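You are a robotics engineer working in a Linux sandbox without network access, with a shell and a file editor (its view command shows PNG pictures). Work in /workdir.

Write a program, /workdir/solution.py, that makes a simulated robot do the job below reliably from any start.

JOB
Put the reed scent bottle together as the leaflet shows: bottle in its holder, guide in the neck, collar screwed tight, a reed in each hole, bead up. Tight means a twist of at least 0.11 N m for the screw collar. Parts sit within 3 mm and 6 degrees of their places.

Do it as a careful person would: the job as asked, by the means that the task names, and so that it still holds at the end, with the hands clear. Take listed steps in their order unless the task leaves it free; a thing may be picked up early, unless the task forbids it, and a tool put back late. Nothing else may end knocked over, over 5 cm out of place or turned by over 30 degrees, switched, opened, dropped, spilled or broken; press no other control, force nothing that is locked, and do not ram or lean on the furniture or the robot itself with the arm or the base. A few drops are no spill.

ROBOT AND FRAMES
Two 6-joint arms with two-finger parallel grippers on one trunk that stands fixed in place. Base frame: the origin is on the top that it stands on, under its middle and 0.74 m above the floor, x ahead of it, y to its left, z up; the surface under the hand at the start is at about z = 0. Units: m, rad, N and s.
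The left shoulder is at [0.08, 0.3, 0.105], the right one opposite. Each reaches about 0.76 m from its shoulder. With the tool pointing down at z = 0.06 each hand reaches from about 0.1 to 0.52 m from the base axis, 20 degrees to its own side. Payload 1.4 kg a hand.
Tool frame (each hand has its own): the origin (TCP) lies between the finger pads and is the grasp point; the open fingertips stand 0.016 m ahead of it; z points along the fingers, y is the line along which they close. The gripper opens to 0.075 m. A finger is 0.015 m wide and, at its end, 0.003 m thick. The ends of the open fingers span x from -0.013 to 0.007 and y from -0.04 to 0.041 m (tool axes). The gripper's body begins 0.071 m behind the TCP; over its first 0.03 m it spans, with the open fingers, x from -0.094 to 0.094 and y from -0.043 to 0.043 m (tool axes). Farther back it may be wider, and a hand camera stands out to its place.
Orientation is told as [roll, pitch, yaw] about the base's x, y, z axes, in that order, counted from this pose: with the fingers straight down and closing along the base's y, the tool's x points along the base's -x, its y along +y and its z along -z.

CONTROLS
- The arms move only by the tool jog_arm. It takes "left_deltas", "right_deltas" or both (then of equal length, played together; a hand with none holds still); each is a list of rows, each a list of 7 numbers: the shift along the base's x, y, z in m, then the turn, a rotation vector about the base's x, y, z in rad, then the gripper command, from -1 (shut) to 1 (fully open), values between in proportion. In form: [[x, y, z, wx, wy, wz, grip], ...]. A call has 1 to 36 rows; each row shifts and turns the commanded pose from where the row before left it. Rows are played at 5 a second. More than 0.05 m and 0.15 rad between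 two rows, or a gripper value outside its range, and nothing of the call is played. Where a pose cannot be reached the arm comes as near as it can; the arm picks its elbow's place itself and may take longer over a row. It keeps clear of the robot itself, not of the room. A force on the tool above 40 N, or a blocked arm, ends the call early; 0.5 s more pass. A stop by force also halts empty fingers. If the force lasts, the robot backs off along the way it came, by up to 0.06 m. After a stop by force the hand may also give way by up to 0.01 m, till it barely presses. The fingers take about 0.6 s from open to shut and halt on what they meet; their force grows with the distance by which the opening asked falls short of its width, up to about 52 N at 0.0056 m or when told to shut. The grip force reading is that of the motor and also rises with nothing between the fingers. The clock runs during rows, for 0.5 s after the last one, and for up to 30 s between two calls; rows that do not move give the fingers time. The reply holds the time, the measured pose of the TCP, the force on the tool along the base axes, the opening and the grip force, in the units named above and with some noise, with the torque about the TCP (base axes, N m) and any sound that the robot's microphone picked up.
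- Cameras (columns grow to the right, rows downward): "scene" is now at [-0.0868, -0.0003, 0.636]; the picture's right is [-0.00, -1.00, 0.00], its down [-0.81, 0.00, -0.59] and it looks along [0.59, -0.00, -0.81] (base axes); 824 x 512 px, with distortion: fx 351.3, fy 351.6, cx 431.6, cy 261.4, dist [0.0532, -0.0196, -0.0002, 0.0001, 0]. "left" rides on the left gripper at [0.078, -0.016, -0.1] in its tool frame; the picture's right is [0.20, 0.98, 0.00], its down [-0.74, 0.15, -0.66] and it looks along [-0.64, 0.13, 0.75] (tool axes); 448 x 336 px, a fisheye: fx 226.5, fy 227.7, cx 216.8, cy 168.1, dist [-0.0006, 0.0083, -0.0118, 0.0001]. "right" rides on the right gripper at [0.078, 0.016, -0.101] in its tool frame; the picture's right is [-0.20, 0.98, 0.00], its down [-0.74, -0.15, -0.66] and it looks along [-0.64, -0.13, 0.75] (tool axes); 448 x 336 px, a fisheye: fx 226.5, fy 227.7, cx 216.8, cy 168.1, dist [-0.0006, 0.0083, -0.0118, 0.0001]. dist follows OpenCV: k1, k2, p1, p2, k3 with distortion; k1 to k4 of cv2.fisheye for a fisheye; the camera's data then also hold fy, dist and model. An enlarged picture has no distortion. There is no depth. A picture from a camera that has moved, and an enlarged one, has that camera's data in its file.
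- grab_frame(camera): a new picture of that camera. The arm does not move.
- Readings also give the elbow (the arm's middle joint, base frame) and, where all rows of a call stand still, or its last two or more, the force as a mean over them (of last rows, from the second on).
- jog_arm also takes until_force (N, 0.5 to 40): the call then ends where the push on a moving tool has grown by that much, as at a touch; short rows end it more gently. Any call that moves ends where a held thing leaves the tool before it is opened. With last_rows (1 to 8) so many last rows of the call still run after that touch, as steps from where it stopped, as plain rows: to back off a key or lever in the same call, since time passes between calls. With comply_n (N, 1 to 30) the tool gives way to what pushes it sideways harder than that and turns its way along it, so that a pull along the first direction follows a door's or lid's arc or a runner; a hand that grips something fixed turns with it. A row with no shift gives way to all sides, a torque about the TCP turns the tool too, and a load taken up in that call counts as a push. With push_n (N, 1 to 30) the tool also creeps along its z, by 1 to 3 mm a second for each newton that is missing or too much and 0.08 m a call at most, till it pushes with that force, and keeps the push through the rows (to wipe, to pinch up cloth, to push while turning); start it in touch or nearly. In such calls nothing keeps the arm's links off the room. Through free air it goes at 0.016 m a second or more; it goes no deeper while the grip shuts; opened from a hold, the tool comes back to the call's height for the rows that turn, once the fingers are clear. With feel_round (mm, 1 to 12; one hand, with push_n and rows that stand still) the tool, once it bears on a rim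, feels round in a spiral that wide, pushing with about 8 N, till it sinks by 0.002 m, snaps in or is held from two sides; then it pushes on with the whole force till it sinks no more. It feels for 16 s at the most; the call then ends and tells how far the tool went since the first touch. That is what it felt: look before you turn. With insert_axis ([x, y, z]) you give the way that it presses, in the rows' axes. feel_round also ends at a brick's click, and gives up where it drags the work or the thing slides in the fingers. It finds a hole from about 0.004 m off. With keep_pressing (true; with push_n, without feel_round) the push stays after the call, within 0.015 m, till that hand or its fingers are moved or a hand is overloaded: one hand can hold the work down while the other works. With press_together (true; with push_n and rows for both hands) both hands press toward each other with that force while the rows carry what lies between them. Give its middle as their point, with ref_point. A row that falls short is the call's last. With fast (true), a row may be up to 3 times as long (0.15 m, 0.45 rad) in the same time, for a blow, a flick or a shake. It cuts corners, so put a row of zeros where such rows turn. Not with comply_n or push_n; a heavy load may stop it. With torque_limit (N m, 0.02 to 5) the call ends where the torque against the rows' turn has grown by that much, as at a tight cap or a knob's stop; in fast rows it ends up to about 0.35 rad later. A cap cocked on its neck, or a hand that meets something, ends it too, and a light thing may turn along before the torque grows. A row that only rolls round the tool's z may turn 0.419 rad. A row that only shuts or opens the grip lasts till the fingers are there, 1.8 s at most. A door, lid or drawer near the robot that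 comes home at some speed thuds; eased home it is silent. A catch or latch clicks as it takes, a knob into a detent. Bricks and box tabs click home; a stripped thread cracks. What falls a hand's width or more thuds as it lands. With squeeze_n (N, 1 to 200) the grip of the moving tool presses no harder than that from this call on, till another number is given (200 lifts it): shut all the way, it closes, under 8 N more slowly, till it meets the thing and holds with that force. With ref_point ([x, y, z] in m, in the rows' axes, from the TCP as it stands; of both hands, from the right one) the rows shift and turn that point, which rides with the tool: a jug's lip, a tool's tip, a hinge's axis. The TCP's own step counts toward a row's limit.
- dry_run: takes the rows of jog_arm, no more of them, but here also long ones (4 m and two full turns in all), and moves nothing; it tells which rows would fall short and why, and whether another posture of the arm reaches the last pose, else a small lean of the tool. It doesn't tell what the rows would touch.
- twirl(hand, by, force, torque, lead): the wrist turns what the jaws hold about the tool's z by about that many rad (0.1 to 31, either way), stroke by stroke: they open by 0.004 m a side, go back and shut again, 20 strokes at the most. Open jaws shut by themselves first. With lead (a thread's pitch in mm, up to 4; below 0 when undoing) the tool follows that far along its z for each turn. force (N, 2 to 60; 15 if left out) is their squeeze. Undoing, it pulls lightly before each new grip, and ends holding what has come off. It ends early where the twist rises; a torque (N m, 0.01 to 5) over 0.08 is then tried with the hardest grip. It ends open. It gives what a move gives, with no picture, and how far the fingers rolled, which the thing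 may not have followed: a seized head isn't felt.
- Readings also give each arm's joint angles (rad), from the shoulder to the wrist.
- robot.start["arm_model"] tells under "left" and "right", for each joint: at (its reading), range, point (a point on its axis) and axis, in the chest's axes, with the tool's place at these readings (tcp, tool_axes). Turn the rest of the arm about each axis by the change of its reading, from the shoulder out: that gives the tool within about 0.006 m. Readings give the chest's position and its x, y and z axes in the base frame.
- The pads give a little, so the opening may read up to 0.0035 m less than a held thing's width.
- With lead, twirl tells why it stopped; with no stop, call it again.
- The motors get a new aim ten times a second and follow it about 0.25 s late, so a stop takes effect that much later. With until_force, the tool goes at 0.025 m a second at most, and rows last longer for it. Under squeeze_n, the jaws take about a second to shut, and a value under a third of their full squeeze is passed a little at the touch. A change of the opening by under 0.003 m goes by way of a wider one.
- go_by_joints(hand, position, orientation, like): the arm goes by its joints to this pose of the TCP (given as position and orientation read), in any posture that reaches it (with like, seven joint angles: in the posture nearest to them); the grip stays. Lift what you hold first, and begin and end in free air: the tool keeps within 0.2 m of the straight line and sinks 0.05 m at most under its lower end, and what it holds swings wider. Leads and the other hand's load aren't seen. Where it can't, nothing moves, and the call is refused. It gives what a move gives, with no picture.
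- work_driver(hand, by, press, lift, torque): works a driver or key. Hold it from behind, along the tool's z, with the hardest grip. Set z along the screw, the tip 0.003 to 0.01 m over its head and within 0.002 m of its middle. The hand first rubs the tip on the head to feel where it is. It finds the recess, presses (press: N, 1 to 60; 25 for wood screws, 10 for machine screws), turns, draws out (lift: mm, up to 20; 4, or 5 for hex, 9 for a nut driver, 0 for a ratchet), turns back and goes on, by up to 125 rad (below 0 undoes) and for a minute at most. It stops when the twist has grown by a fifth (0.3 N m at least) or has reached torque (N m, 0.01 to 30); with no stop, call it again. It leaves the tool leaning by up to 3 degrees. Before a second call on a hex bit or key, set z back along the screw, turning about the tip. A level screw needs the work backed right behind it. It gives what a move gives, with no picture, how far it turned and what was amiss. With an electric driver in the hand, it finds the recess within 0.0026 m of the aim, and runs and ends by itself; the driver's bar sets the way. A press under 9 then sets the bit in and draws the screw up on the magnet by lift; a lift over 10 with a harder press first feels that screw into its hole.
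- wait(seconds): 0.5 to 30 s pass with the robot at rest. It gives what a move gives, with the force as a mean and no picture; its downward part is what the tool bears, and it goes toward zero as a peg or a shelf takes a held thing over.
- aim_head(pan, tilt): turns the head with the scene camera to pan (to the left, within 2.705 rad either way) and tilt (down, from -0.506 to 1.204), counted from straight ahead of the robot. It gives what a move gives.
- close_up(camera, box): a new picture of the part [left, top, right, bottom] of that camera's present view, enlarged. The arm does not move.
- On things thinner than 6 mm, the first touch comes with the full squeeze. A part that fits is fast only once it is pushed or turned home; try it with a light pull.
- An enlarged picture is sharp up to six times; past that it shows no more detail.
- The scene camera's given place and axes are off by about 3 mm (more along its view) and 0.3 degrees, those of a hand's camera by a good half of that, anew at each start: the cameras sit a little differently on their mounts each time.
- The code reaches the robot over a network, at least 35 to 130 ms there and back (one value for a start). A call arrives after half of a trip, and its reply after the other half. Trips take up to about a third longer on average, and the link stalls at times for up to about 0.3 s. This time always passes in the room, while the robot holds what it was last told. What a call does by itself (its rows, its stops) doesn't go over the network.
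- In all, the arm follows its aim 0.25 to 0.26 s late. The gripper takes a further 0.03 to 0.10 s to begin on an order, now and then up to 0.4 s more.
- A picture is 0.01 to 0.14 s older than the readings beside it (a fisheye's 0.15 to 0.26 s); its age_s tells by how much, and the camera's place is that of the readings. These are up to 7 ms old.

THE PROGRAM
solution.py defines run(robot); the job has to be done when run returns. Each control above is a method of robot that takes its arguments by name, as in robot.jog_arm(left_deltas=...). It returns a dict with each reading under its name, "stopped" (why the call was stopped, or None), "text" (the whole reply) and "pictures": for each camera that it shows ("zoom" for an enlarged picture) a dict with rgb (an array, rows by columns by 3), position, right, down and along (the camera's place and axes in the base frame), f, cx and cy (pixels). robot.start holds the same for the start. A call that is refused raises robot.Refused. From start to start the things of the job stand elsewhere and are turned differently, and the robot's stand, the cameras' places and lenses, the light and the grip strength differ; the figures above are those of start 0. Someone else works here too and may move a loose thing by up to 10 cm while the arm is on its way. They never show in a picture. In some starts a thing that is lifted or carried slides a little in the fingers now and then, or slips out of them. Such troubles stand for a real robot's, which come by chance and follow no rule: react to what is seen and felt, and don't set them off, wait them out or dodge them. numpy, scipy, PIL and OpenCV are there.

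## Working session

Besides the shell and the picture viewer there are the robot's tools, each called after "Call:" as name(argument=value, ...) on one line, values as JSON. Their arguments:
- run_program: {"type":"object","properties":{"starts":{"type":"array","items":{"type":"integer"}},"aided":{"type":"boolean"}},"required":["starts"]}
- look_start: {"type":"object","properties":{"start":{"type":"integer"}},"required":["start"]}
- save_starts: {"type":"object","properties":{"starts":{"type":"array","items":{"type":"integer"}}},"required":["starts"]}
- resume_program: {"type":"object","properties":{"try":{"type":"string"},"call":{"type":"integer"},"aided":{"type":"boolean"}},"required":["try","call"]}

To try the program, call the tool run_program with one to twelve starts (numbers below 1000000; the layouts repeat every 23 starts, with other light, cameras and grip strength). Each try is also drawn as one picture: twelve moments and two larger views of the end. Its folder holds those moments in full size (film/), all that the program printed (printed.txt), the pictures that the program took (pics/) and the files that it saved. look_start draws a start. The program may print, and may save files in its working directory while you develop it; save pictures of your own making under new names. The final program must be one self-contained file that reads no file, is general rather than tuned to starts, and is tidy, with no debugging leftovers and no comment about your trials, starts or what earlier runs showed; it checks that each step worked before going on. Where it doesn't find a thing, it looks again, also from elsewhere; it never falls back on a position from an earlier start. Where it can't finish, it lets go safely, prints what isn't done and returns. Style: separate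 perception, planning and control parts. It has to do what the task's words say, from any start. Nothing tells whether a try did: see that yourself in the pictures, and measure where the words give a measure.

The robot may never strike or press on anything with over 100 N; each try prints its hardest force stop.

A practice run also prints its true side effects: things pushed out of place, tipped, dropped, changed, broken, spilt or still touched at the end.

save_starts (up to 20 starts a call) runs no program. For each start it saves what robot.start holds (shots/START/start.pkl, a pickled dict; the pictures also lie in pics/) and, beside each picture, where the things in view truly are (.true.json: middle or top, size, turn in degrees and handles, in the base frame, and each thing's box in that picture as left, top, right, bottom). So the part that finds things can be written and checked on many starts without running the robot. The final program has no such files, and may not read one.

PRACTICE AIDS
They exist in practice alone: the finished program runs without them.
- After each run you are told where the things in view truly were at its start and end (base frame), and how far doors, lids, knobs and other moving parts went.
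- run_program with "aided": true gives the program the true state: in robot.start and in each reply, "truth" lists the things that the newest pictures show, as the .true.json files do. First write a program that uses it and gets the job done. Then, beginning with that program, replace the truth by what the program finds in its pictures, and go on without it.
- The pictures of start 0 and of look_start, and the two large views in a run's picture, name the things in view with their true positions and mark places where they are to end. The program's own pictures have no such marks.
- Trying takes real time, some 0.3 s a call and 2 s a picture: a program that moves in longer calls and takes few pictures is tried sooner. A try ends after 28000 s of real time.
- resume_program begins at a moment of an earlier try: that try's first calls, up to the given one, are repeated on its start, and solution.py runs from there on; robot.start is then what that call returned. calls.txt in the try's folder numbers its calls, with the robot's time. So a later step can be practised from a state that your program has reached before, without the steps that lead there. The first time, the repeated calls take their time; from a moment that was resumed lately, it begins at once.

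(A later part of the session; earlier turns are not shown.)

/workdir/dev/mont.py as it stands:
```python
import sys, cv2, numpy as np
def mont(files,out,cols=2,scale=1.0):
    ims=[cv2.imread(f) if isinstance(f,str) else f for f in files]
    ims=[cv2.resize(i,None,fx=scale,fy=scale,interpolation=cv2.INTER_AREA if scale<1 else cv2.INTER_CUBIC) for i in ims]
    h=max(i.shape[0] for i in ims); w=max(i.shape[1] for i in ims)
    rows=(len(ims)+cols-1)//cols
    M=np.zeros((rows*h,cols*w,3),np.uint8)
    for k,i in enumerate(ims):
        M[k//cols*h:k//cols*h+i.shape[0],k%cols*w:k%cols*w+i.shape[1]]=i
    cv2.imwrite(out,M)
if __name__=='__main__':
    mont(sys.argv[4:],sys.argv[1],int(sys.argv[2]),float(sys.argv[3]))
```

```bash
cd /workdir && cat src/e_job.py; cat dev/trailer.py dev/build.py dev/m1.py dev/lib.py
```

```text
# =============================================================================
# The job
# =============================================================================

@dataclass(frozen=True)
class Part:
    """How a part is held, and how it goes into its place."""
    shape: Shape
    width: float        # between the fingers
    opening: float      # of the fingers as they come down round it
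    tip_height: float   # of the fingertips over its foot
    squeeze: float
    depth: float        # by which it sinks from the rim into its place

    def grip(self, tilt):
        """The tool's pose in the frame of the part."""
        reach = 0.004 if self.shape is BOTTLE else 0.0115
        height = self.tip_height + (0.016 - reach) * np.cos(tilt) + 0.006 * np.sin(tilt)
        return pose(height * Z, rot(-tilt * Y) @ DOWN) @ pose(-reach * Z)


PARTS = (Part(BOTTLE, 0.050, 0.075, 0.040, 25, 0.020),
         Part(GUIDE, 0.031, 0.052, 0.0140, 15, 0.0095),
         Part(COLLAR, 0.049, 0.072, 0.005, 20, 0.017))
PARKED = np.array([1.1, -0.5, 1.7, 1.2, 0, 0])
FIXED = spread(0.0002, 0.0002, 0.001, 0.001)
LOOSE = spread(0.004, 0.0007, 0.004, 0.08)
IN_FINGERS = np.diag(np.square([0.003, 0.0007, 0.003, 0.015, 0.08, 0.03]))


def turned_spread(covariance, rotation):
    both = np.kron(np.eye(2), rotation)
    return both @ covariance @ both.T


class Job:
    def __init__(self, robot):
        self.robot = robot
        self.head = Camera(robot, 'scene')
        self.hands = [Hand(robot, 'left'), Hand(robot, 'right')]
        self.things = {}        # by shape name, where each was last seen
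        self.reeds = []         # in the rack
        self.calibrated = set()

    # ---- Looking ------------------------------------------------------------

    def others(self, *left_out):
        names = [shape.name for shape in left_out]
        return [thing for name, thing in self.things.items() if name not in names] + self.reeds

    def from_head(self, points=None, margin=0.02):
        view = self.head.wide() if points is None else self.head.close_up(points, margin)
        return view.hide([part for hand in self.hands for part in hand.parts()])

    def confirm(self, thing, prior):
        """A thing as an enlarged view from the head shows it near where it is expected, or None."""
        view = self.from_head(thing.hull)
        seen, fit = fit_any_yaw(view, thing, prior, self.others(thing.shape))
        return seen if fit.quality > 0.5 else None

    def find(self, shape, wide):
        self.things.pop(shape.name, None)
        for thing in sightings(wide, shape, self.things.get('leaflet'), self.others()):
            seen = self.confirm(thing, spread(0.002, 0.0003, 0.002, 0.1))
            if seen is not None:
                self.things[shape.name] = seen
                return True
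        return False

    def level_head(self):
        """Sets the head camera's height by the known size of the holder."""
        holder = self.things['holder']
        fit = fit_things([self.from_head(holder.hull)], [holder], spread(0.006, 0.006, 0.003, 0.01), self.others(HOLDER))
        if fit.quality > 0.6:
            seen = fit.moved(holder.pose)
            self.head.correction = shifted(self.head.correction, -seen[2, 3] * Z)
            self.things['holder'] = Thing(HOLDER, upright(seen[:3, 3] * [1, 1, 0], azimuth(seen[:3, 0])))

    def first_survey(self):
        self.robot.aim_head(pan=0.0, tilt=1.0)
        wide = self.from_head()
        leaflet = find_leaflet(wide)
        if leaflet is not None:
            self.things['leaflet'] = leaflet
        if not self.find(HOLDER, wide):
            raise Trouble('the holder is not to be seen')
        self.level_head()
        self.survey([RACK, BOTTLE, GUIDE, COLLAR])

    def survey(self, shapes):
        wide = self.from_head()
        for shape in shapes:
            self.find(shape, wide)
        if RACK in shapes and 'rack' in self.things:
            rack = self.things['rack']
            self.reeds = [Thing(REED, upright(apply(rack.pose, [(k - 2) * REED_PITCH, 0, RACK_FLOOR]))) for k in range(5)]

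    def register(self, hand, view, things, slack, least=0.45):
        """Corrects the arm's model by things in its camera's view. Gives the step to where they are seen."""
        prior = 1.5 * hand.model.doubt(hand.joints, things[0].middle) + slack
        others = self.others(*(thing.shape for thing in things)) + ([hand.held] if hand.load else [])
        fit = fit_things([view], things, prior, others)
        if fit.quality < least:
            raise Trouble(f'the {hand.side} camera does not show the {things[0].shape.name} where it was')
        before = hand.model.camera(hand.joints)
        hand.model.learn_camera(hand.joints, fit, prior)
        correction = hand.model.camera(hand.joints) @ inv(before)
        view.pose = correction @ view.pose
        return correction @ fit.moved(np.eye(4))

    def measure_load(self, hand, view):
        """Corrects where the held thing sits in the fingers."""
        held, tool = hand.held, hand.tool
        fit = fit_things([view], [held], turned_spread(IN_FINGERS, tool[:3, :3]))
        if fit.quality < 0.35:
            raise Trouble(f'the {held.shape.name} is not in the fingers as it was')
        hand.load = Thing(held.shape, inv(tool) @ fit.moved(held.pose))

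    # ---- Moving -------------------------------------------------------------

    def space(self, hand, opening=None, load=None, without=()):
        other = self.hands[hand is self.hands[0]]
        return Space(hand.model, self.others(*without), other.parts(), hand.opening if opening is None else opening, load)

    def travel(self, hand, joints):
        if joints is None:
            raise Trouble(f'the {hand.side} arm cannot reach that far')
        hand.follow(self.space(hand, load=hand.load).path(hand.joints, joints)[1:], 0.11 if hand.load else 0.16, rest=3)

    def park(self, hand):
        parked = PARKED * [hand.model.sign, 1, 1, 1, 1, 1]
        if np.abs(hand.joints - parked).max() > 0.1:
            self.travel(hand, parked)
        hand.regain_aim()

    def rise_from_start(self, hand):
        """Goes straight up, back and aside, which needs no knowledge of the table."""
        tool, axis = hand.tool, np.cross(heading(hand.joints[0]), Z)
        way = [hand.model.read_joints(twisted(tool, np.r_[0.04 * k * Z, 0.24 * k * axis], tool[:3, 3])) for k in range(1, 5)]
        parked = PARKED * [hand.model.sign, 1, 1, 1, 1, 1]
        hand.follow([joints for joints in way if leeway(joints) > 0] + [np.r_[hand.joints[0], parked[1:]], parked])
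        hand.regain_aim()

    def viewpoints(self, hand, point, distance):
        """Postures from which the hand's camera faces a point, the most comfortable first."""
        space, found = self.space(hand), []
        outward = azimuth(point - hand.model.base)
        for roll, tilt, aside in itertools.product(np.arange(-1.6, 1.7, 0.4), (0, 0.2, 0.4, 0.6, 0.8), (0.25, 0.45)):
            turn = rot((outward + roll) * Z) @ rot(-tilt * Y) @ DOWN
            tool = pose(point - turn @ (hand.model.mount[:3, 3] + distance * unit(np.array([-aside, 0, 1]))), turn)
            cost, joints = space.cost([tool], 0.045)
            if joints is not None:
                found.append((cost + tilt, joints))
        return [joints for _, joints in sorted(found, key=lambda pair: pair[0])]

    def calibrate(self, hand):
        """Learns an arm's errors from two looks at the holder."""
        holder = self.things['holder']
        postures = self.viewpoints(hand, holder.middle, 0.22) + self.viewpoints(hand, holder.middle, 0.3)
        seen_from = []
        for joints in postures:
            if all(np.abs(joints - before).max() > 0.7 for before in seen_from):
                self.travel(hand, joints)
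                seen_from.append(joints)
                self.register(hand, hand.close_up(holder.hull, 0.03), [holder], FIXED)
                if len(seen_from) == 2:
                    break
        self.calibrated.add(hand.side)

    # ---- Bottle, guide and collar ---------------------------------------------

    def seat(self, part):
        """Where a part is to be set down, with the yaw of the holder."""
        height = {BOTTLE: SOCKET_FLOOR, GUIDE: SOCKET_FLOOR + BOTTLE.height - GUIDE_FLANGE[0],
                  COLLAR: SOCKET_FLOOR + BOTTLE.height - 0.006}[part.shape]
        return self.things['holder'].pose @ pose(height * Z)

    def best_yaw(self, hand, part, place, tilt, lifts, without):
        """The cheapest yaw for holding a part at a place and at heights over it, with its cost."""
        space = self.space(hand, part.opening, without=without)
        square = part.shape is BOTTLE
        yaws = azimuth(place[:3, 0]) + np.arange(0, 2 * np.pi, np.pi / 2 if square else np.pi / 12)
        costs = [space.cost([upright(place[:3, 3] + lift * Z, yaw) @ part.grip(tilt) for lift in lifts], 0.002)[0]
                 for yaw in yaws]
        return min(costs), yaws[np.argmin(costs)]

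    def plan_transfer(self, part, source, target):
        """The best hand and tilt for taking a part from one place to another, and the yaws at both."""
        plans = []
        for hand, tilt in itertools.product(self.hands, (0.0, 0.15, 0.3, 0.45, 0.6)):
            take, take_yaw = self.best_yaw(hand, part, source, tilt, (0, 0.05), [part.shape])
            if take < np.inf:
                put, put_yaw = self.best_yaw(hand, part, target, tilt, (0, part.depth + 0.02), [BOTTLE, GUIDE, COLLAR][:PARTS.index(part) + 1])
                plans.append((take + put + 1.5 * tilt, hand, tilt, take_yaw, put_yaw))
        best = min(plans, key=lambda plan: plan[0], default=(np.inf,))
        return best[1:] if best[0] < np.inf else None

    def pick(self, hand, part, tilt, yaw):
        thing, grip = self.things[part.shape.name], part.grip(tilt)
        clear = part.shape.height - part.tip_height

        def grasp():
            turn = wrap(thing.yaw - yaw, np.pi / 2) if part.shape is BOTTLE else 0
            return upright(thing.position, yaw + turn) @ grip

        hand.open_to(part.opening)
        self.travel(hand, hand.model.joints_for(shifted(grasp(), max(0.045, clear + 0.015) * Z)))
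        for lift in (min(clear + 0.004, 0.02), 0):
            thing = thing.moved(self.register(hand, hand.close_up(thing.hull, 0.02 if lift else 0.01), [thing], LOOSE))
            self.things[part.shape.name] = thing
            hand.glide(shifted(grasp(), lift * Z))
            hand.settle(shifted(grasp(), lift * Z), within=0.001 if lift else 0.0007, turn=0.02)
        hand.grip(part.squeeze)
        if abs(hand.opening + 0.001 - part.width) > 0.003:
            raise Trouble(f'the fingers did not close on the {part.shape.name} as they should')
        load = inv(hand.tool) @ self.things.pop(part.shape.name).pose
        hand.load = Thing(part.shape, shifted(load, -apply(load, grip[2, 3] * Z)[1] * Y))
        self.measure_load(hand, hand.close_up(hand.held.hull, 0.008))
        hand.glide(shifted(hand.tool, 0.045 * Z))
        self.measure_load(hand, hand.close_up(hand.held.hull, 0.008))

    def put(self, hand, part, target, yaw):
        """Lowers the held part into its place and lets go."""
        holder = self.things['holder']

        def tool_at(height):
            tool_yaw = azimuth(np.cross(hand.load.pose[1, :3], Z))
            own_yaw = np.round(tool_yaw / (np.pi / 2)) * np.pi / 2 if part.shape is BOTTLE else tool_yaw
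            return upright(target[:3, 3] + height * Z, yaw - own_yaw) @ inv(hand.load.pose)

        self.travel(hand, hand.model.joints_for(tool_at(part.depth + 0.018)))
        for _ in range(2):
            view = hand.close_up(np.vstack([holder.hull, hand.held.hull]), 0.005)
            self.register(hand, view, [holder], FIXED)
            self.measure_load(hand, hand.close_up(hand.held.hull, 0.008))
            hand.glide(tool_at(part.depth + 0.003))
            hand.settle(tool_at(part.depth + 0.003), hand.load.position)
        hand.glide(tool_at(-0.003), 0.025, touching=True)
        print('sunk to', (hand.held.position - target[:3, 3]) * 1000)
        view = hand.close_up(np.vstack([holder.hull, hand.held.hull]), 0.005)
        self.register(hand, view, [holder], FIXED)
        self.measure_load(hand, hand.close_up(hand.held.hull, 0.008))
        print('seen at', (hand.held.position - target[:3, 3]) * 1000)
        self.things[part.shape.name], hand.load = hand.held, None
        hand.glide(hand.tool, touching=True)
        hand.open_to(part.width + 0.016)
        hand.glide(shifted(hand.tool, (part.shape.height - part.tip_height + 0.012) * Z))

    def fit_part(self, part):
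        plan = self.plan_transfer(part, self.things[part.shape.name].pose, self.seat(part))
        if plan is None:
            raise Trouble(f'no hand can bring the {part.shape.name}')
        hand, tilt, take_yaw, put_yaw = plan
        print(part.shape.name, hand.side, tilt, take_yaw, put_yaw)
        if hand.side not in self.calibrated:
            self.calibrate(hand)
        self.pick(hand, part, tilt, take_yaw)
        self.put(hand, part, self.seat(part), put_yaw)
        self.park(hand)
        self.confirm(self.things[part.shape.name], spread(0.001, 0.003, 0.02, 0.1))

    def run(self):
        for hand in self.hands:
            self.rise_from_start(hand)
        self.first_survey()
        for part in PARTS:
            self.fit_part(part)


def run(robot):
    Job(robot).run()


# ---- development only ----
import pickle, time, sys, traceback, os
np.set_printoptions(precision=1, suppress=True, linewidth=200)
_S = dict(n=0, calls=0, clock=0.0, truth={}, job=None)
class _Robot:
    def __init__(s, r): s.r = r; s.start = r.start; s.Refused = r.Refused
    def __getattr__(s, name):
        f = getattr(s.r, name)
        def g(**k):
            _S['calls'] += 1
            t = time.time(); r = f(**k); _S['wall'] = _S.get('wall', 0) + time.time() - t
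            _S['clock'] = r.get('clock', _S['clock']); _S['last'] = r
            if 'truth' in r: _S['truth'] = r['truth']
            snd = [l for l in r.get('text', '').split('\n') if 'sound' in l.lower() or 'hear' in l.lower()]
            if r.get('stopped') or snd: _log(name, 'STOPPED', r.get('stopped'), snd)
            return r
        return g
def _log(*a): print('[%d %.0fs]' % (_S['calls'], _S['clock']), *a, flush=True)
def _overlay(v, edges, scale=1.0):
    im = np.ascontiguousarray((255 * (v.rgb[..., ::-1] / 255.) ** .8).astype(np.uint8))
    if scale != 1: im = cv2.resize(im, None, fx=scale, fy=scale, interpolation=cv2.INTER_CUBIC)
    if len(edges.points):
        for p, ok in zip(v.project(edges.points), matches(v, edges)):
            cv2.circle(im, tuple(np.int32(((p + .5) * scale - .5) * 16)), 16, (0, 255, 0) if ok else (0, 0, 255), -1, cv2.LINE_AA, 4)
    return im
_fit_things = fit_things
def fit_things(views, things, prior, others=(), search=True):
    fit = _fit_things(views, things, prior, others, search)
    caller = sys._getframe(1).f_code.co_name
    if caller in ('<listcomp>', 'fit_any_yaw') and not np.all(views[0].dist == 0): return fit
    _S['n'] += 1; os.makedirs('dbg', exist_ok=True); name = 'dbg/%03d_%s_%s' % (_S['n'], things[0].shape.name, caller.strip('<>'))
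    moved = [Thing(t.shape, fit.moved(t.pose)) for t in things]
    for k, v in enumerate(views): cv2.imwrite(name + '_%d.jpg' % k, _overlay(v, edges_in_view(v, moved, others), 1.0 if v.size[0] > 500 else 1.3))
    light = [dict(rgb=v.rgb, pose=v.pose, focal=v.focal, centre=v.centre, dist=v.dist, fisheye=v.fisheye, table=v.table, hidden=np.packbits(v.hidden)) for v in views]
    pickle.dump((light, [(t.shape.name, t.pose) for t in things], prior, [(t.shape.name, t.pose) for t in others]), open(name + '.pkl', 'wb'))
    _log('  fit', name[4:], 'q %.2f n %d' % (fit.quality, fit.found), fit.twist * 1000, 'sd', np.sqrt(np.diag(fit.covariance)) * 1000)
    return fit
_settle = Hand.settle
def _settle2(self, tool, point=np.zeros(3), **k):
    c = _S['calls']; m0 = twist_between(self.tool, tool, apply(self.tool, point)); r = _settle(self, tool, point, **k)
    _log('  settle', _S['calls'] - c, 'calls', m0 * 1000, '->', twist_between(self.tool, tool, apply(self.tool, point)) * 1000); return r
Hand.settle = _settle2
def _trace(cls, name):
    f = getattr(cls, name)
    def g(self, *a, **k):
        _log(name, *[getattr(getattr(x, 'shape', None), 'name', getattr(x, 'side', '')) for x in a]); return f(self, *a, **k)
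    setattr(cls, name, g)
for _n in TRACED: _trace(Job, _n)
_grip = Hand.grip
def _grip2(self, force): _grip(self, force); _log('  grip width %.1f force %s' % (self.opening * 1000, _S['last'][self.side + '_gripper_force']))
Hand.grip = _grip2
def checkpoint(job, name):
    robot = job.robot; holders = [job, job.head] + job.hands + [h.camera for h in job.hands]
    for o in holders: o.robot = None
    import copyreg, io
    class P(pickle.Pickler):
        def persistent_id(s, o):
            if isinstance(o, type) and globals().get(o.__name__) is o and o.__module__ == __name__: return o.__name__
            if isinstance(o, (Shape, Part)):
                for k, v in globals().items():
                    if v is o: return k
    P(open('state_%s.pkl' % name, 'wb')).dump(job)
    for o in holders: o.robot = robot
    _log('CHECKPOINT', name)
def restore(path, robot):
    class U(pickle.Unpickler):
        def persistent_load(s, k): return globals()[k]
    job = U(open(path, 'rb')).load()
    for o in [job, job.head] + job.hands + [h.camera for h in job.hands]: o.robot = robot
    return job
def run(robot):
    t0 = time.time(); robot = _Robot(robot)
    try: MAIN(robot)
    except Exception: traceback.print_exc(file=sys.stdout)
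    _log('end; wall %.0f s, of it in calls %.0f s' % (time.time() - t0, _S.get('wall', 0)))
import glob,sys
src=''.join(open(f).read() for f in sorted(glob.glob('/workdir/src/[a-z]_*.py')))
if sys.argv[1]!='final':
    src+='\n\n'+open(sys.argv[1]).read()+open('/workdir/dev/trailer.py').read()
open('/workdir/solution.py','w').write(src)
compile(src,'solution.py','exec'); print(len(src.split('\n')),'lines')
TRACED=['first_survey','calibrate','pick','put','park']
def MAIN(robot):
    job=Job(robot)
    for hand in job.hands: job.rise_from_start(hand)
    job.first_survey()
    for n,t in job.things.items(): _log(n,t.position*1000,'%.1f'%np.degrees(t.yaw))
    _log('head',job.head.correction[:3,3]*1000)
    for part in PARTS:
        job.fit_part(part)
        for h in job.hands: _log(h.side,h.model.errors*1000,'friction',h.friction*1000)
        checkpoint(job,part.shape.name)
import glob, sys, pickle, json, time
import numpy as np
np.set_printoptions(precision=2,suppress=True,linewidth=200)
sys.path.insert(0,'/workdir/dev')
from mont import mont
open('/workdir/dev/sol.py','w').write(''.join(open(f).read() for f in sorted(glob.glob('/workdir/src/[a-z]_*.py'))))
from sol import *
import sol
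NAMES={'bottle holder':HOLDER,'diffuser bottle':BOTTLE,'reed guide':GUIDE,'screw collar':COLLAR,'reed rack':RACK}
STARTS=list(range(27))+[28,29,31]
def truth_of(i):
    th={}
    for j in (i,i%23,i%23+23):
      for c in ('scene','left','right'):
        try:
            for x in json.load(open(f'/workdir/shots/{j}/pics/000_{c}.true.json'))['things']: th.setdefault(x['name'],x)
        except FileNotFoundError: pass
    return th
def true_thing(t): return Thing(NAMES[t['name']],upright(np.array(t['centre'])*[1,1,0],np.radians(t['yaw']+(36 if t['name']=='reed guide' else 0))))
def overlay(v,edges=None,scale=1,im=None,gamma=.7):
    if im is None: im=cv2.resize(np.ascontiguousarray((255*(v.rgb[...,::-1]/255.)**gamma).astype(np.uint8)),None,fx=scale,fy=scale,interpolation=cv2.INTER_CUBIC)
    if edges is not None and len(edges.points):
        n,o,s=nearest_edges(v,edges,2.0,True)
        for p,oo,ss in zip(v.project(edges.points),o,s):
            cv2.circle(im,tuple(np.int32(((p+.5)*scale-.5)*16)),13,(0,255,0) if ss>.035 and abs(oo)<.7 else (0,0,255),-1,cv2.LINE_AA,4)
    return im
SH={s.name:s for s in (HOLDER,BOTTLE,GUIDE,COLLAR,RACK,REED,LEAFLET)}
def view_of(d):
    P=d['pose']; pic=dict(rgb=d['rgb'],position=P[:3,3],right=P[:3,0],down=P[:3,1],along=P[:3,2],f=d['focal'][0],fy=d['focal'][1],cx=d['centre'][0]+.5,cy=d['centre'][1]+.5,dist=d.get('dist',np.zeros(5)),model='fisheye' if d.get('fisheye') else None)
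    v=View(pic,d.get('table'))
    if 'hidden' in d: v.hidden=np.unpackbits(d['hidden'])[:v.hidden.size].reshape(v.hidden.shape)
    return v
def load_fit(f):
    vs,th,prior,others=pickle.load(open(f,'rb'))
    return [view_of(d) for d in vs],[Thing(SH[n],T) for n,T in th],prior,[Thing(SH[n],T) for n,T in others]
```

View /workdir/start0/pics/000_scene.png

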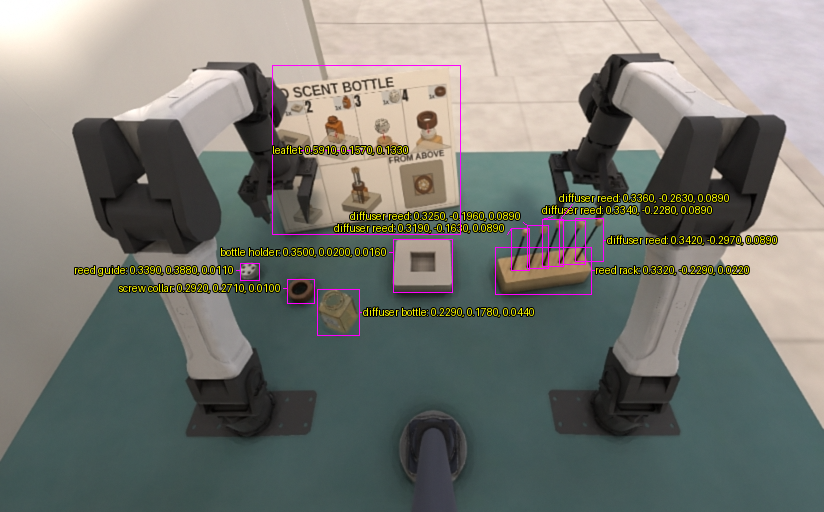

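```bash
cd /workdir && cat dev/m2.py; ls runs/013_start23 runs/008_start0 runs/008_start0/dbg | head -100; cat shots/0/pics/000_scene.true.json | head -c 3000
```

```text
TRACED=[]
def MAIN(robot):
    job=Job(robot); log=[]
    for hand in job.hands: job.rise_from_start(hand)
    job.first_survey()
    for hand,names in zip(job.hands,(['bottle','collar','guide','holder'],['reed'])):
        job.calibrate(hand)
        for n in names:
            thing=job.reeds[1] if n=='reed' else job.things[n]; best=None; space=job.space(hand)
            point=apply(thing.pose,.15*Z) if n=='reed' else thing.middle
            yaws=thing.yaw+np.arange(4)*np.pi/2 if n in('bottle','holder') else np.arange(0,6.28,.15)
            for yaw,tilt,dist,dip in itertools.product(yaws,(.5,.7,.9,1.1),(.15,.17,.2,.23),(0,.1,.2,.3,.4)):
                turn=rot(yaw*Z)@rot(-tilt*Y)@DOWN; eye=point-dist*(np.cos(dip)*heading(yaw)-np.sin(dip)*Z)
                T=pose(eye-turn@hand.model.mount[:3,3],turn); d=turn.T@unit(point-eye)
                if not .1<np.arctan2(-d[0],d[2])<.9: continue
                c,j=space.cost([T],.014)
                if j is not None and (best is None or 10*dip+10*dist+.3*c<best[0]): best=(10*dip+10*dist+.3*c,j,dip,dist)
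            if best is None: print('no view',n); continue
            print(n,best[2:]); job.travel(hand,best[1])
            v=hand.close_up(thing.hull[thing.hull[:,2]>.14] if n=='reed' else thing.hull,.01); v._gradients={}
            log.append((n,dict(rgb=v.rgb,pose=v.pose,focal=v.focal,centre=v.centre),thing.pose)); pickle.dump(log,open('log.pkl','wb'))
        job.park(hand)
runs/008_start0:
calls.txt
dbg
film
film.png
pics
printed.txt
solution.py
state_bottle.pkl

runs/008_start0/dbg:
001_holder_fit_any_yaw.pkl
001_holder_fit_any_yaw_0.jpg
002_holder_fit_any_yaw.pkl
002_holder_fit_any_yaw_0.jpg
003_holder_level_head.pkl
003_holder_level_head_0.jpg
004_rack_fit_any_yaw.pkl
004_rack_fit_any_yaw_0.jpg
005_rack_fit_any_yaw.pkl
005_rack_fit_any_yaw_0.jpg
006_bottle_fit_any_yaw.pkl
006_bottle_fit_any_yaw_0.jpg
007_bottle_fit_any_yaw.pkl
007_bottle_fit_any_yaw_0.jpg
008_guide_fit_any_yaw.pkl
008_guide_fit_any_yaw_0.jpg
009_guide_fit_any_yaw.pkl
009_guide_fit_any_yaw_0.jpg
010_collar_fit_any_yaw.pkl
010_collar_fit_any_yaw_0.jpg
011_holder_register.pkl
011_holder_register_0.jpg
012_holder_register.pkl
012_holder_register_0.jpg
013_bottle_register.pkl
013_bottle_register_0.jpg
014_bottle_register.pkl
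014_bottle_register_0.jpg
015_bottle_measure_load.pkl
015_bottle_measure_load_0.jpg
016_bottle_measure_load.pkl
016_bottle_measure_load_0.jpg
017_holder_register.pkl
017_holder_register_0.jpg
018_bottle_measure_load.pkl
018_bottle_measure_load_0.jpg
019_holder_register.pkl
019_holder_register_0.jpg
020_bottle_measure_load.pkl
020_bottle_measure_load_0.jpg
021_holder_register.pkl
021_holder_register_0.jpg
022_bottle_measure_load.pkl
022_bottle_measure_load_0.jpg
023_bottle_fit_any_yaw.pkl
023_bottle_fit_any_yaw_0.jpg
024_bottle_fit_any_yaw.pkl
024_bottle_fit_any_yaw_0.jpg
025_guide_register.pkl
025_guide_register_0.jpg

runs/013_start23:
calls.txt
dbg
film
film.png
log.pkl
pics
printed.txt
solution.py
{"time_s": 0.0, "things": [{"name": "diffuser bottle", "centre": [0.229, 0.178, 0.044], "size": [0.05, 0.05, 0.088], "yaw": -113.0, "tilt": 0, "foot_top_z": [0.0, 0.088], "box": [317, 289, 359, 335]}, {"name": "reed guide", "centre": [0.339, 0.388, 0.011], "size": [0.037, 0.037, 0.022], "yaw": 103.0, "tilt": 0, "foot_top_z": [0.0, 0.022], "box": [240, 263, 259, 280]}, {"name": "diffuser reed", "centre": [0.319, -0.163, 0.089], "size": [0.011, 0.011, 0.161], "yaw": -80.0, "tilt": 1, "foot_top_z": [0.008, 0.169], "box": [511, 228, 529, 270]}, {"name": "diffuser reed", "centre": [0.325, -0.196, 0.089], "size": [0.011, 0.011, 0.161], "yaw": -80.0, "tilt": 1, "foot_top_z": [0.008, 0.169], "box": [527, 225, 548, 268]}, {"name": "diffuser reed", "centre": [0.334, -0.228, 0.089], "size": [0.011, 0.011, 0.161], "yaw": -65.0, "tilt": 2, "foot_top_z": [0.008, 0.169], "box": [542, 219, 563, 266]}, {"name": "diffuser reed", "centre": [0.336, -0.263, 0.089], "size": [0.011, 0.011, 0.161], "yaw": -80.0, "tilt": 1, "foot_top_z": [0.008, 0.169], "box": [559, 220, 585, 264]}, {"name": "diffuser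 reed", "centre": [0.342, -0.297, 0.089], "size": [0.011, 0.011, 0.161], "yaw": -80.0, "tilt": 1, "foot_top_z": [0.008, 0.169], "box": [575, 218, 603, 261]}, {"name": "screw collar", "centre": [0.292, 0.271, 0.01], "size": [0.049, 0.049, 0.019], "yaw": 110.0, "tilt": 0, "foot_top_z": [0.0, 0.019], "box": [287, 279, 314, 303]}, {"name": "reed rack", "centre": [0.332, -0.229, 0.022], "size": [0.18, 0.06, 0.044], "yaw": -80.0, "tilt": 0, "foot_top_z": [0.0, 0.044], "box": [495, 247, 591, 294]}, {"name": "leaflet", "centre": [0.591, 0.157, 0.133], "size": [0.42, 0.193, 0.265], "yaw": -77.0, "tilt": 0, "foot_top_z": [0.0, 0.265], "box": [272, 65, 460, 234]}, {"name": "bottle holder", "centre": [0.35, 0.02, 0.016], "size": [0.12, 0.12, 0.032], "yaw": -90.0, "tilt": 0, "foot_top_z": [0.0, 0.032], "box": [393, 239, 452, 292]}]}
```

```bash
cd /workdir && cat dev/mont.py dev/shapefit.py; ls runs/003_start6/pics runs/004_start0/pics | head -50; python3 dev/mont.py /tmp/m.png 4 0.6 runs/008_start0/dbg/01[1-9]*.jpg runs/008_start0/dbg/02[0-2]*.jpg
```

```text
import sys, cv2, numpy as np
def mont(files,out,cols=2,scale=1.0):
    ims=[cv2.imread(f) if isinstance(f,str) else f for f in files]
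    ims=[cv2.resize(i,None,fx=scale,fy=scale,interpolation=cv2.INTER_AREA if scale<1 else cv2.INTER_CUBIC) for i in ims]
    h=max(i.shape[0] for i in ims); w=max(i.shape[1] for i in ims)
    rows=(len(ims)+cols-1)//cols
    M=np.zeros((rows*h,cols*w,3),np.uint8)
    for k,i in enumerate(ims):
        M[k//cols*h:k//cols*h+i.shape[0],k%cols*w:k%cols*w+i.shape[1]]=i
    cv2.imwrite(out,M)
if __name__=='__main__':
    mont(sys.argv[4:],sys.argv[1],int(sys.argv[2]),float(sys.argv[3]))
from lib import *
def shapefit(make,p,sig,data,rounds=4,prior=spread(.004,.003,.03,.05)):
    """data: (view, pose, others)"""
    p=np.array(p,float); p0=p.copy(); poses=[T for v,T,o in data]
    for it in range(rounds):
        A=[np.diag(1/np.array(sig))];b=[(p0-p)/sig];Q=[]
        for k,(v,_,others) in enumerate(data):
            t=Thing(make(*p),poses[k]); f=fit_things([v],[t],prior,others,search=it==0); poses[k]=f.moved(t.pose); t=Thing(t.shape,poses[k])
            E=edges_in_view(v,[t],others); n,o,s=nearest_edges(v,E,3.0 if it<2 else 2.0,True); uv=v.project(E.points); Q.append(np.mean((s>.035)&(abs(o)<.7)))
            J=[]
            for d in 1e-4*np.eye(len(p)):
                E2=edges_in_view(v,[Thing(make(*(p+d)),poses[k])],others); D=cdist(E.points,E2.points)+.002*cdist(E.contrast,E2.contrast); m=D.argmin(1)
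                J.append(np.where(D.min(1)<6e-4,((v.project(E2.points[m])-uv)*n).sum(1)/1e-4,0))
            W=(s>.035)/(1+(o/(1.5 if it<2 else .8))**2)/edge_noise(v,t.middle)/2
            Jt=np.vstack([np.einsum('ni,nij->nj',n,twist_slopes(v,E.points,t.middle))*W[:,None],np.diag(np.diag(prior)**-.5)])
            Pn=np.eye(len(Jt))-Jt@np.linalg.pinv(Jt); A.append(Pn@np.vstack([np.array(J).T*W[:,None],np.zeros((6,len(p)))])); b.append(Pn@np.r_[o*W,np.zeros(6)])
        A=np.vstack(A); p=p+np.linalg.lstsq(A,np.concatenate(b),rcond=None)[0]
    print(p*1000,'+-',np.sqrt(np.diag(np.linalg.inv(A.T@A)))*1000,'\n q',np.array(Q))
    print(' dz',np.array([(P[2,3]-T[2,3])*1000 for P,(v,T,o) in zip(poses,data)]))
    return p,poses
def data_of(pattern):
    out=[]
    for f in sorted(sum([glob.glob(q) for q in pattern.split()],[])):
        vs,th,prior,o=load_fit(f); fit=fit_things(vs,th,prior,o)
        if fit.quality>.45: out.append((vs[0],fit.moved(th[0].pose),o))
    return out
def show(make,p,poses,data,ks,scale=1.4):
    mont([overlay(data[k][0],edges_in_view(data[k][0],[Thing(make(*p),poses[k])],data[k][2]),scale) for k in ks],'pics/t.png',3,1)
runs/003_start6/pics:
000_left.json
000_left.png
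000_right.json
000_right.png
000_scene.json
000_scene.png
001_zoom.json
001_zoom.png
002_zoom.json
002_zoom.png
003_zoom.json
003_zoom.png
004_zoom.json
004_zoom.png
005_zoom.json
005_zoom.png
006_zoom.json
006_zoom.png
007_zoom.json
007_zoom.png
008_zoom.json
008_zoom.png
009_zoom.json
009_zoom.png

runs/004_start0/pics:
000_left.json
000_left.png
000_right.json
000_right.png
000_scene.json
000_scene.png
044_left.json
044_left.png
045_zoom.json
045_zoom.png
046_zoom.json
046_zoom.png
```

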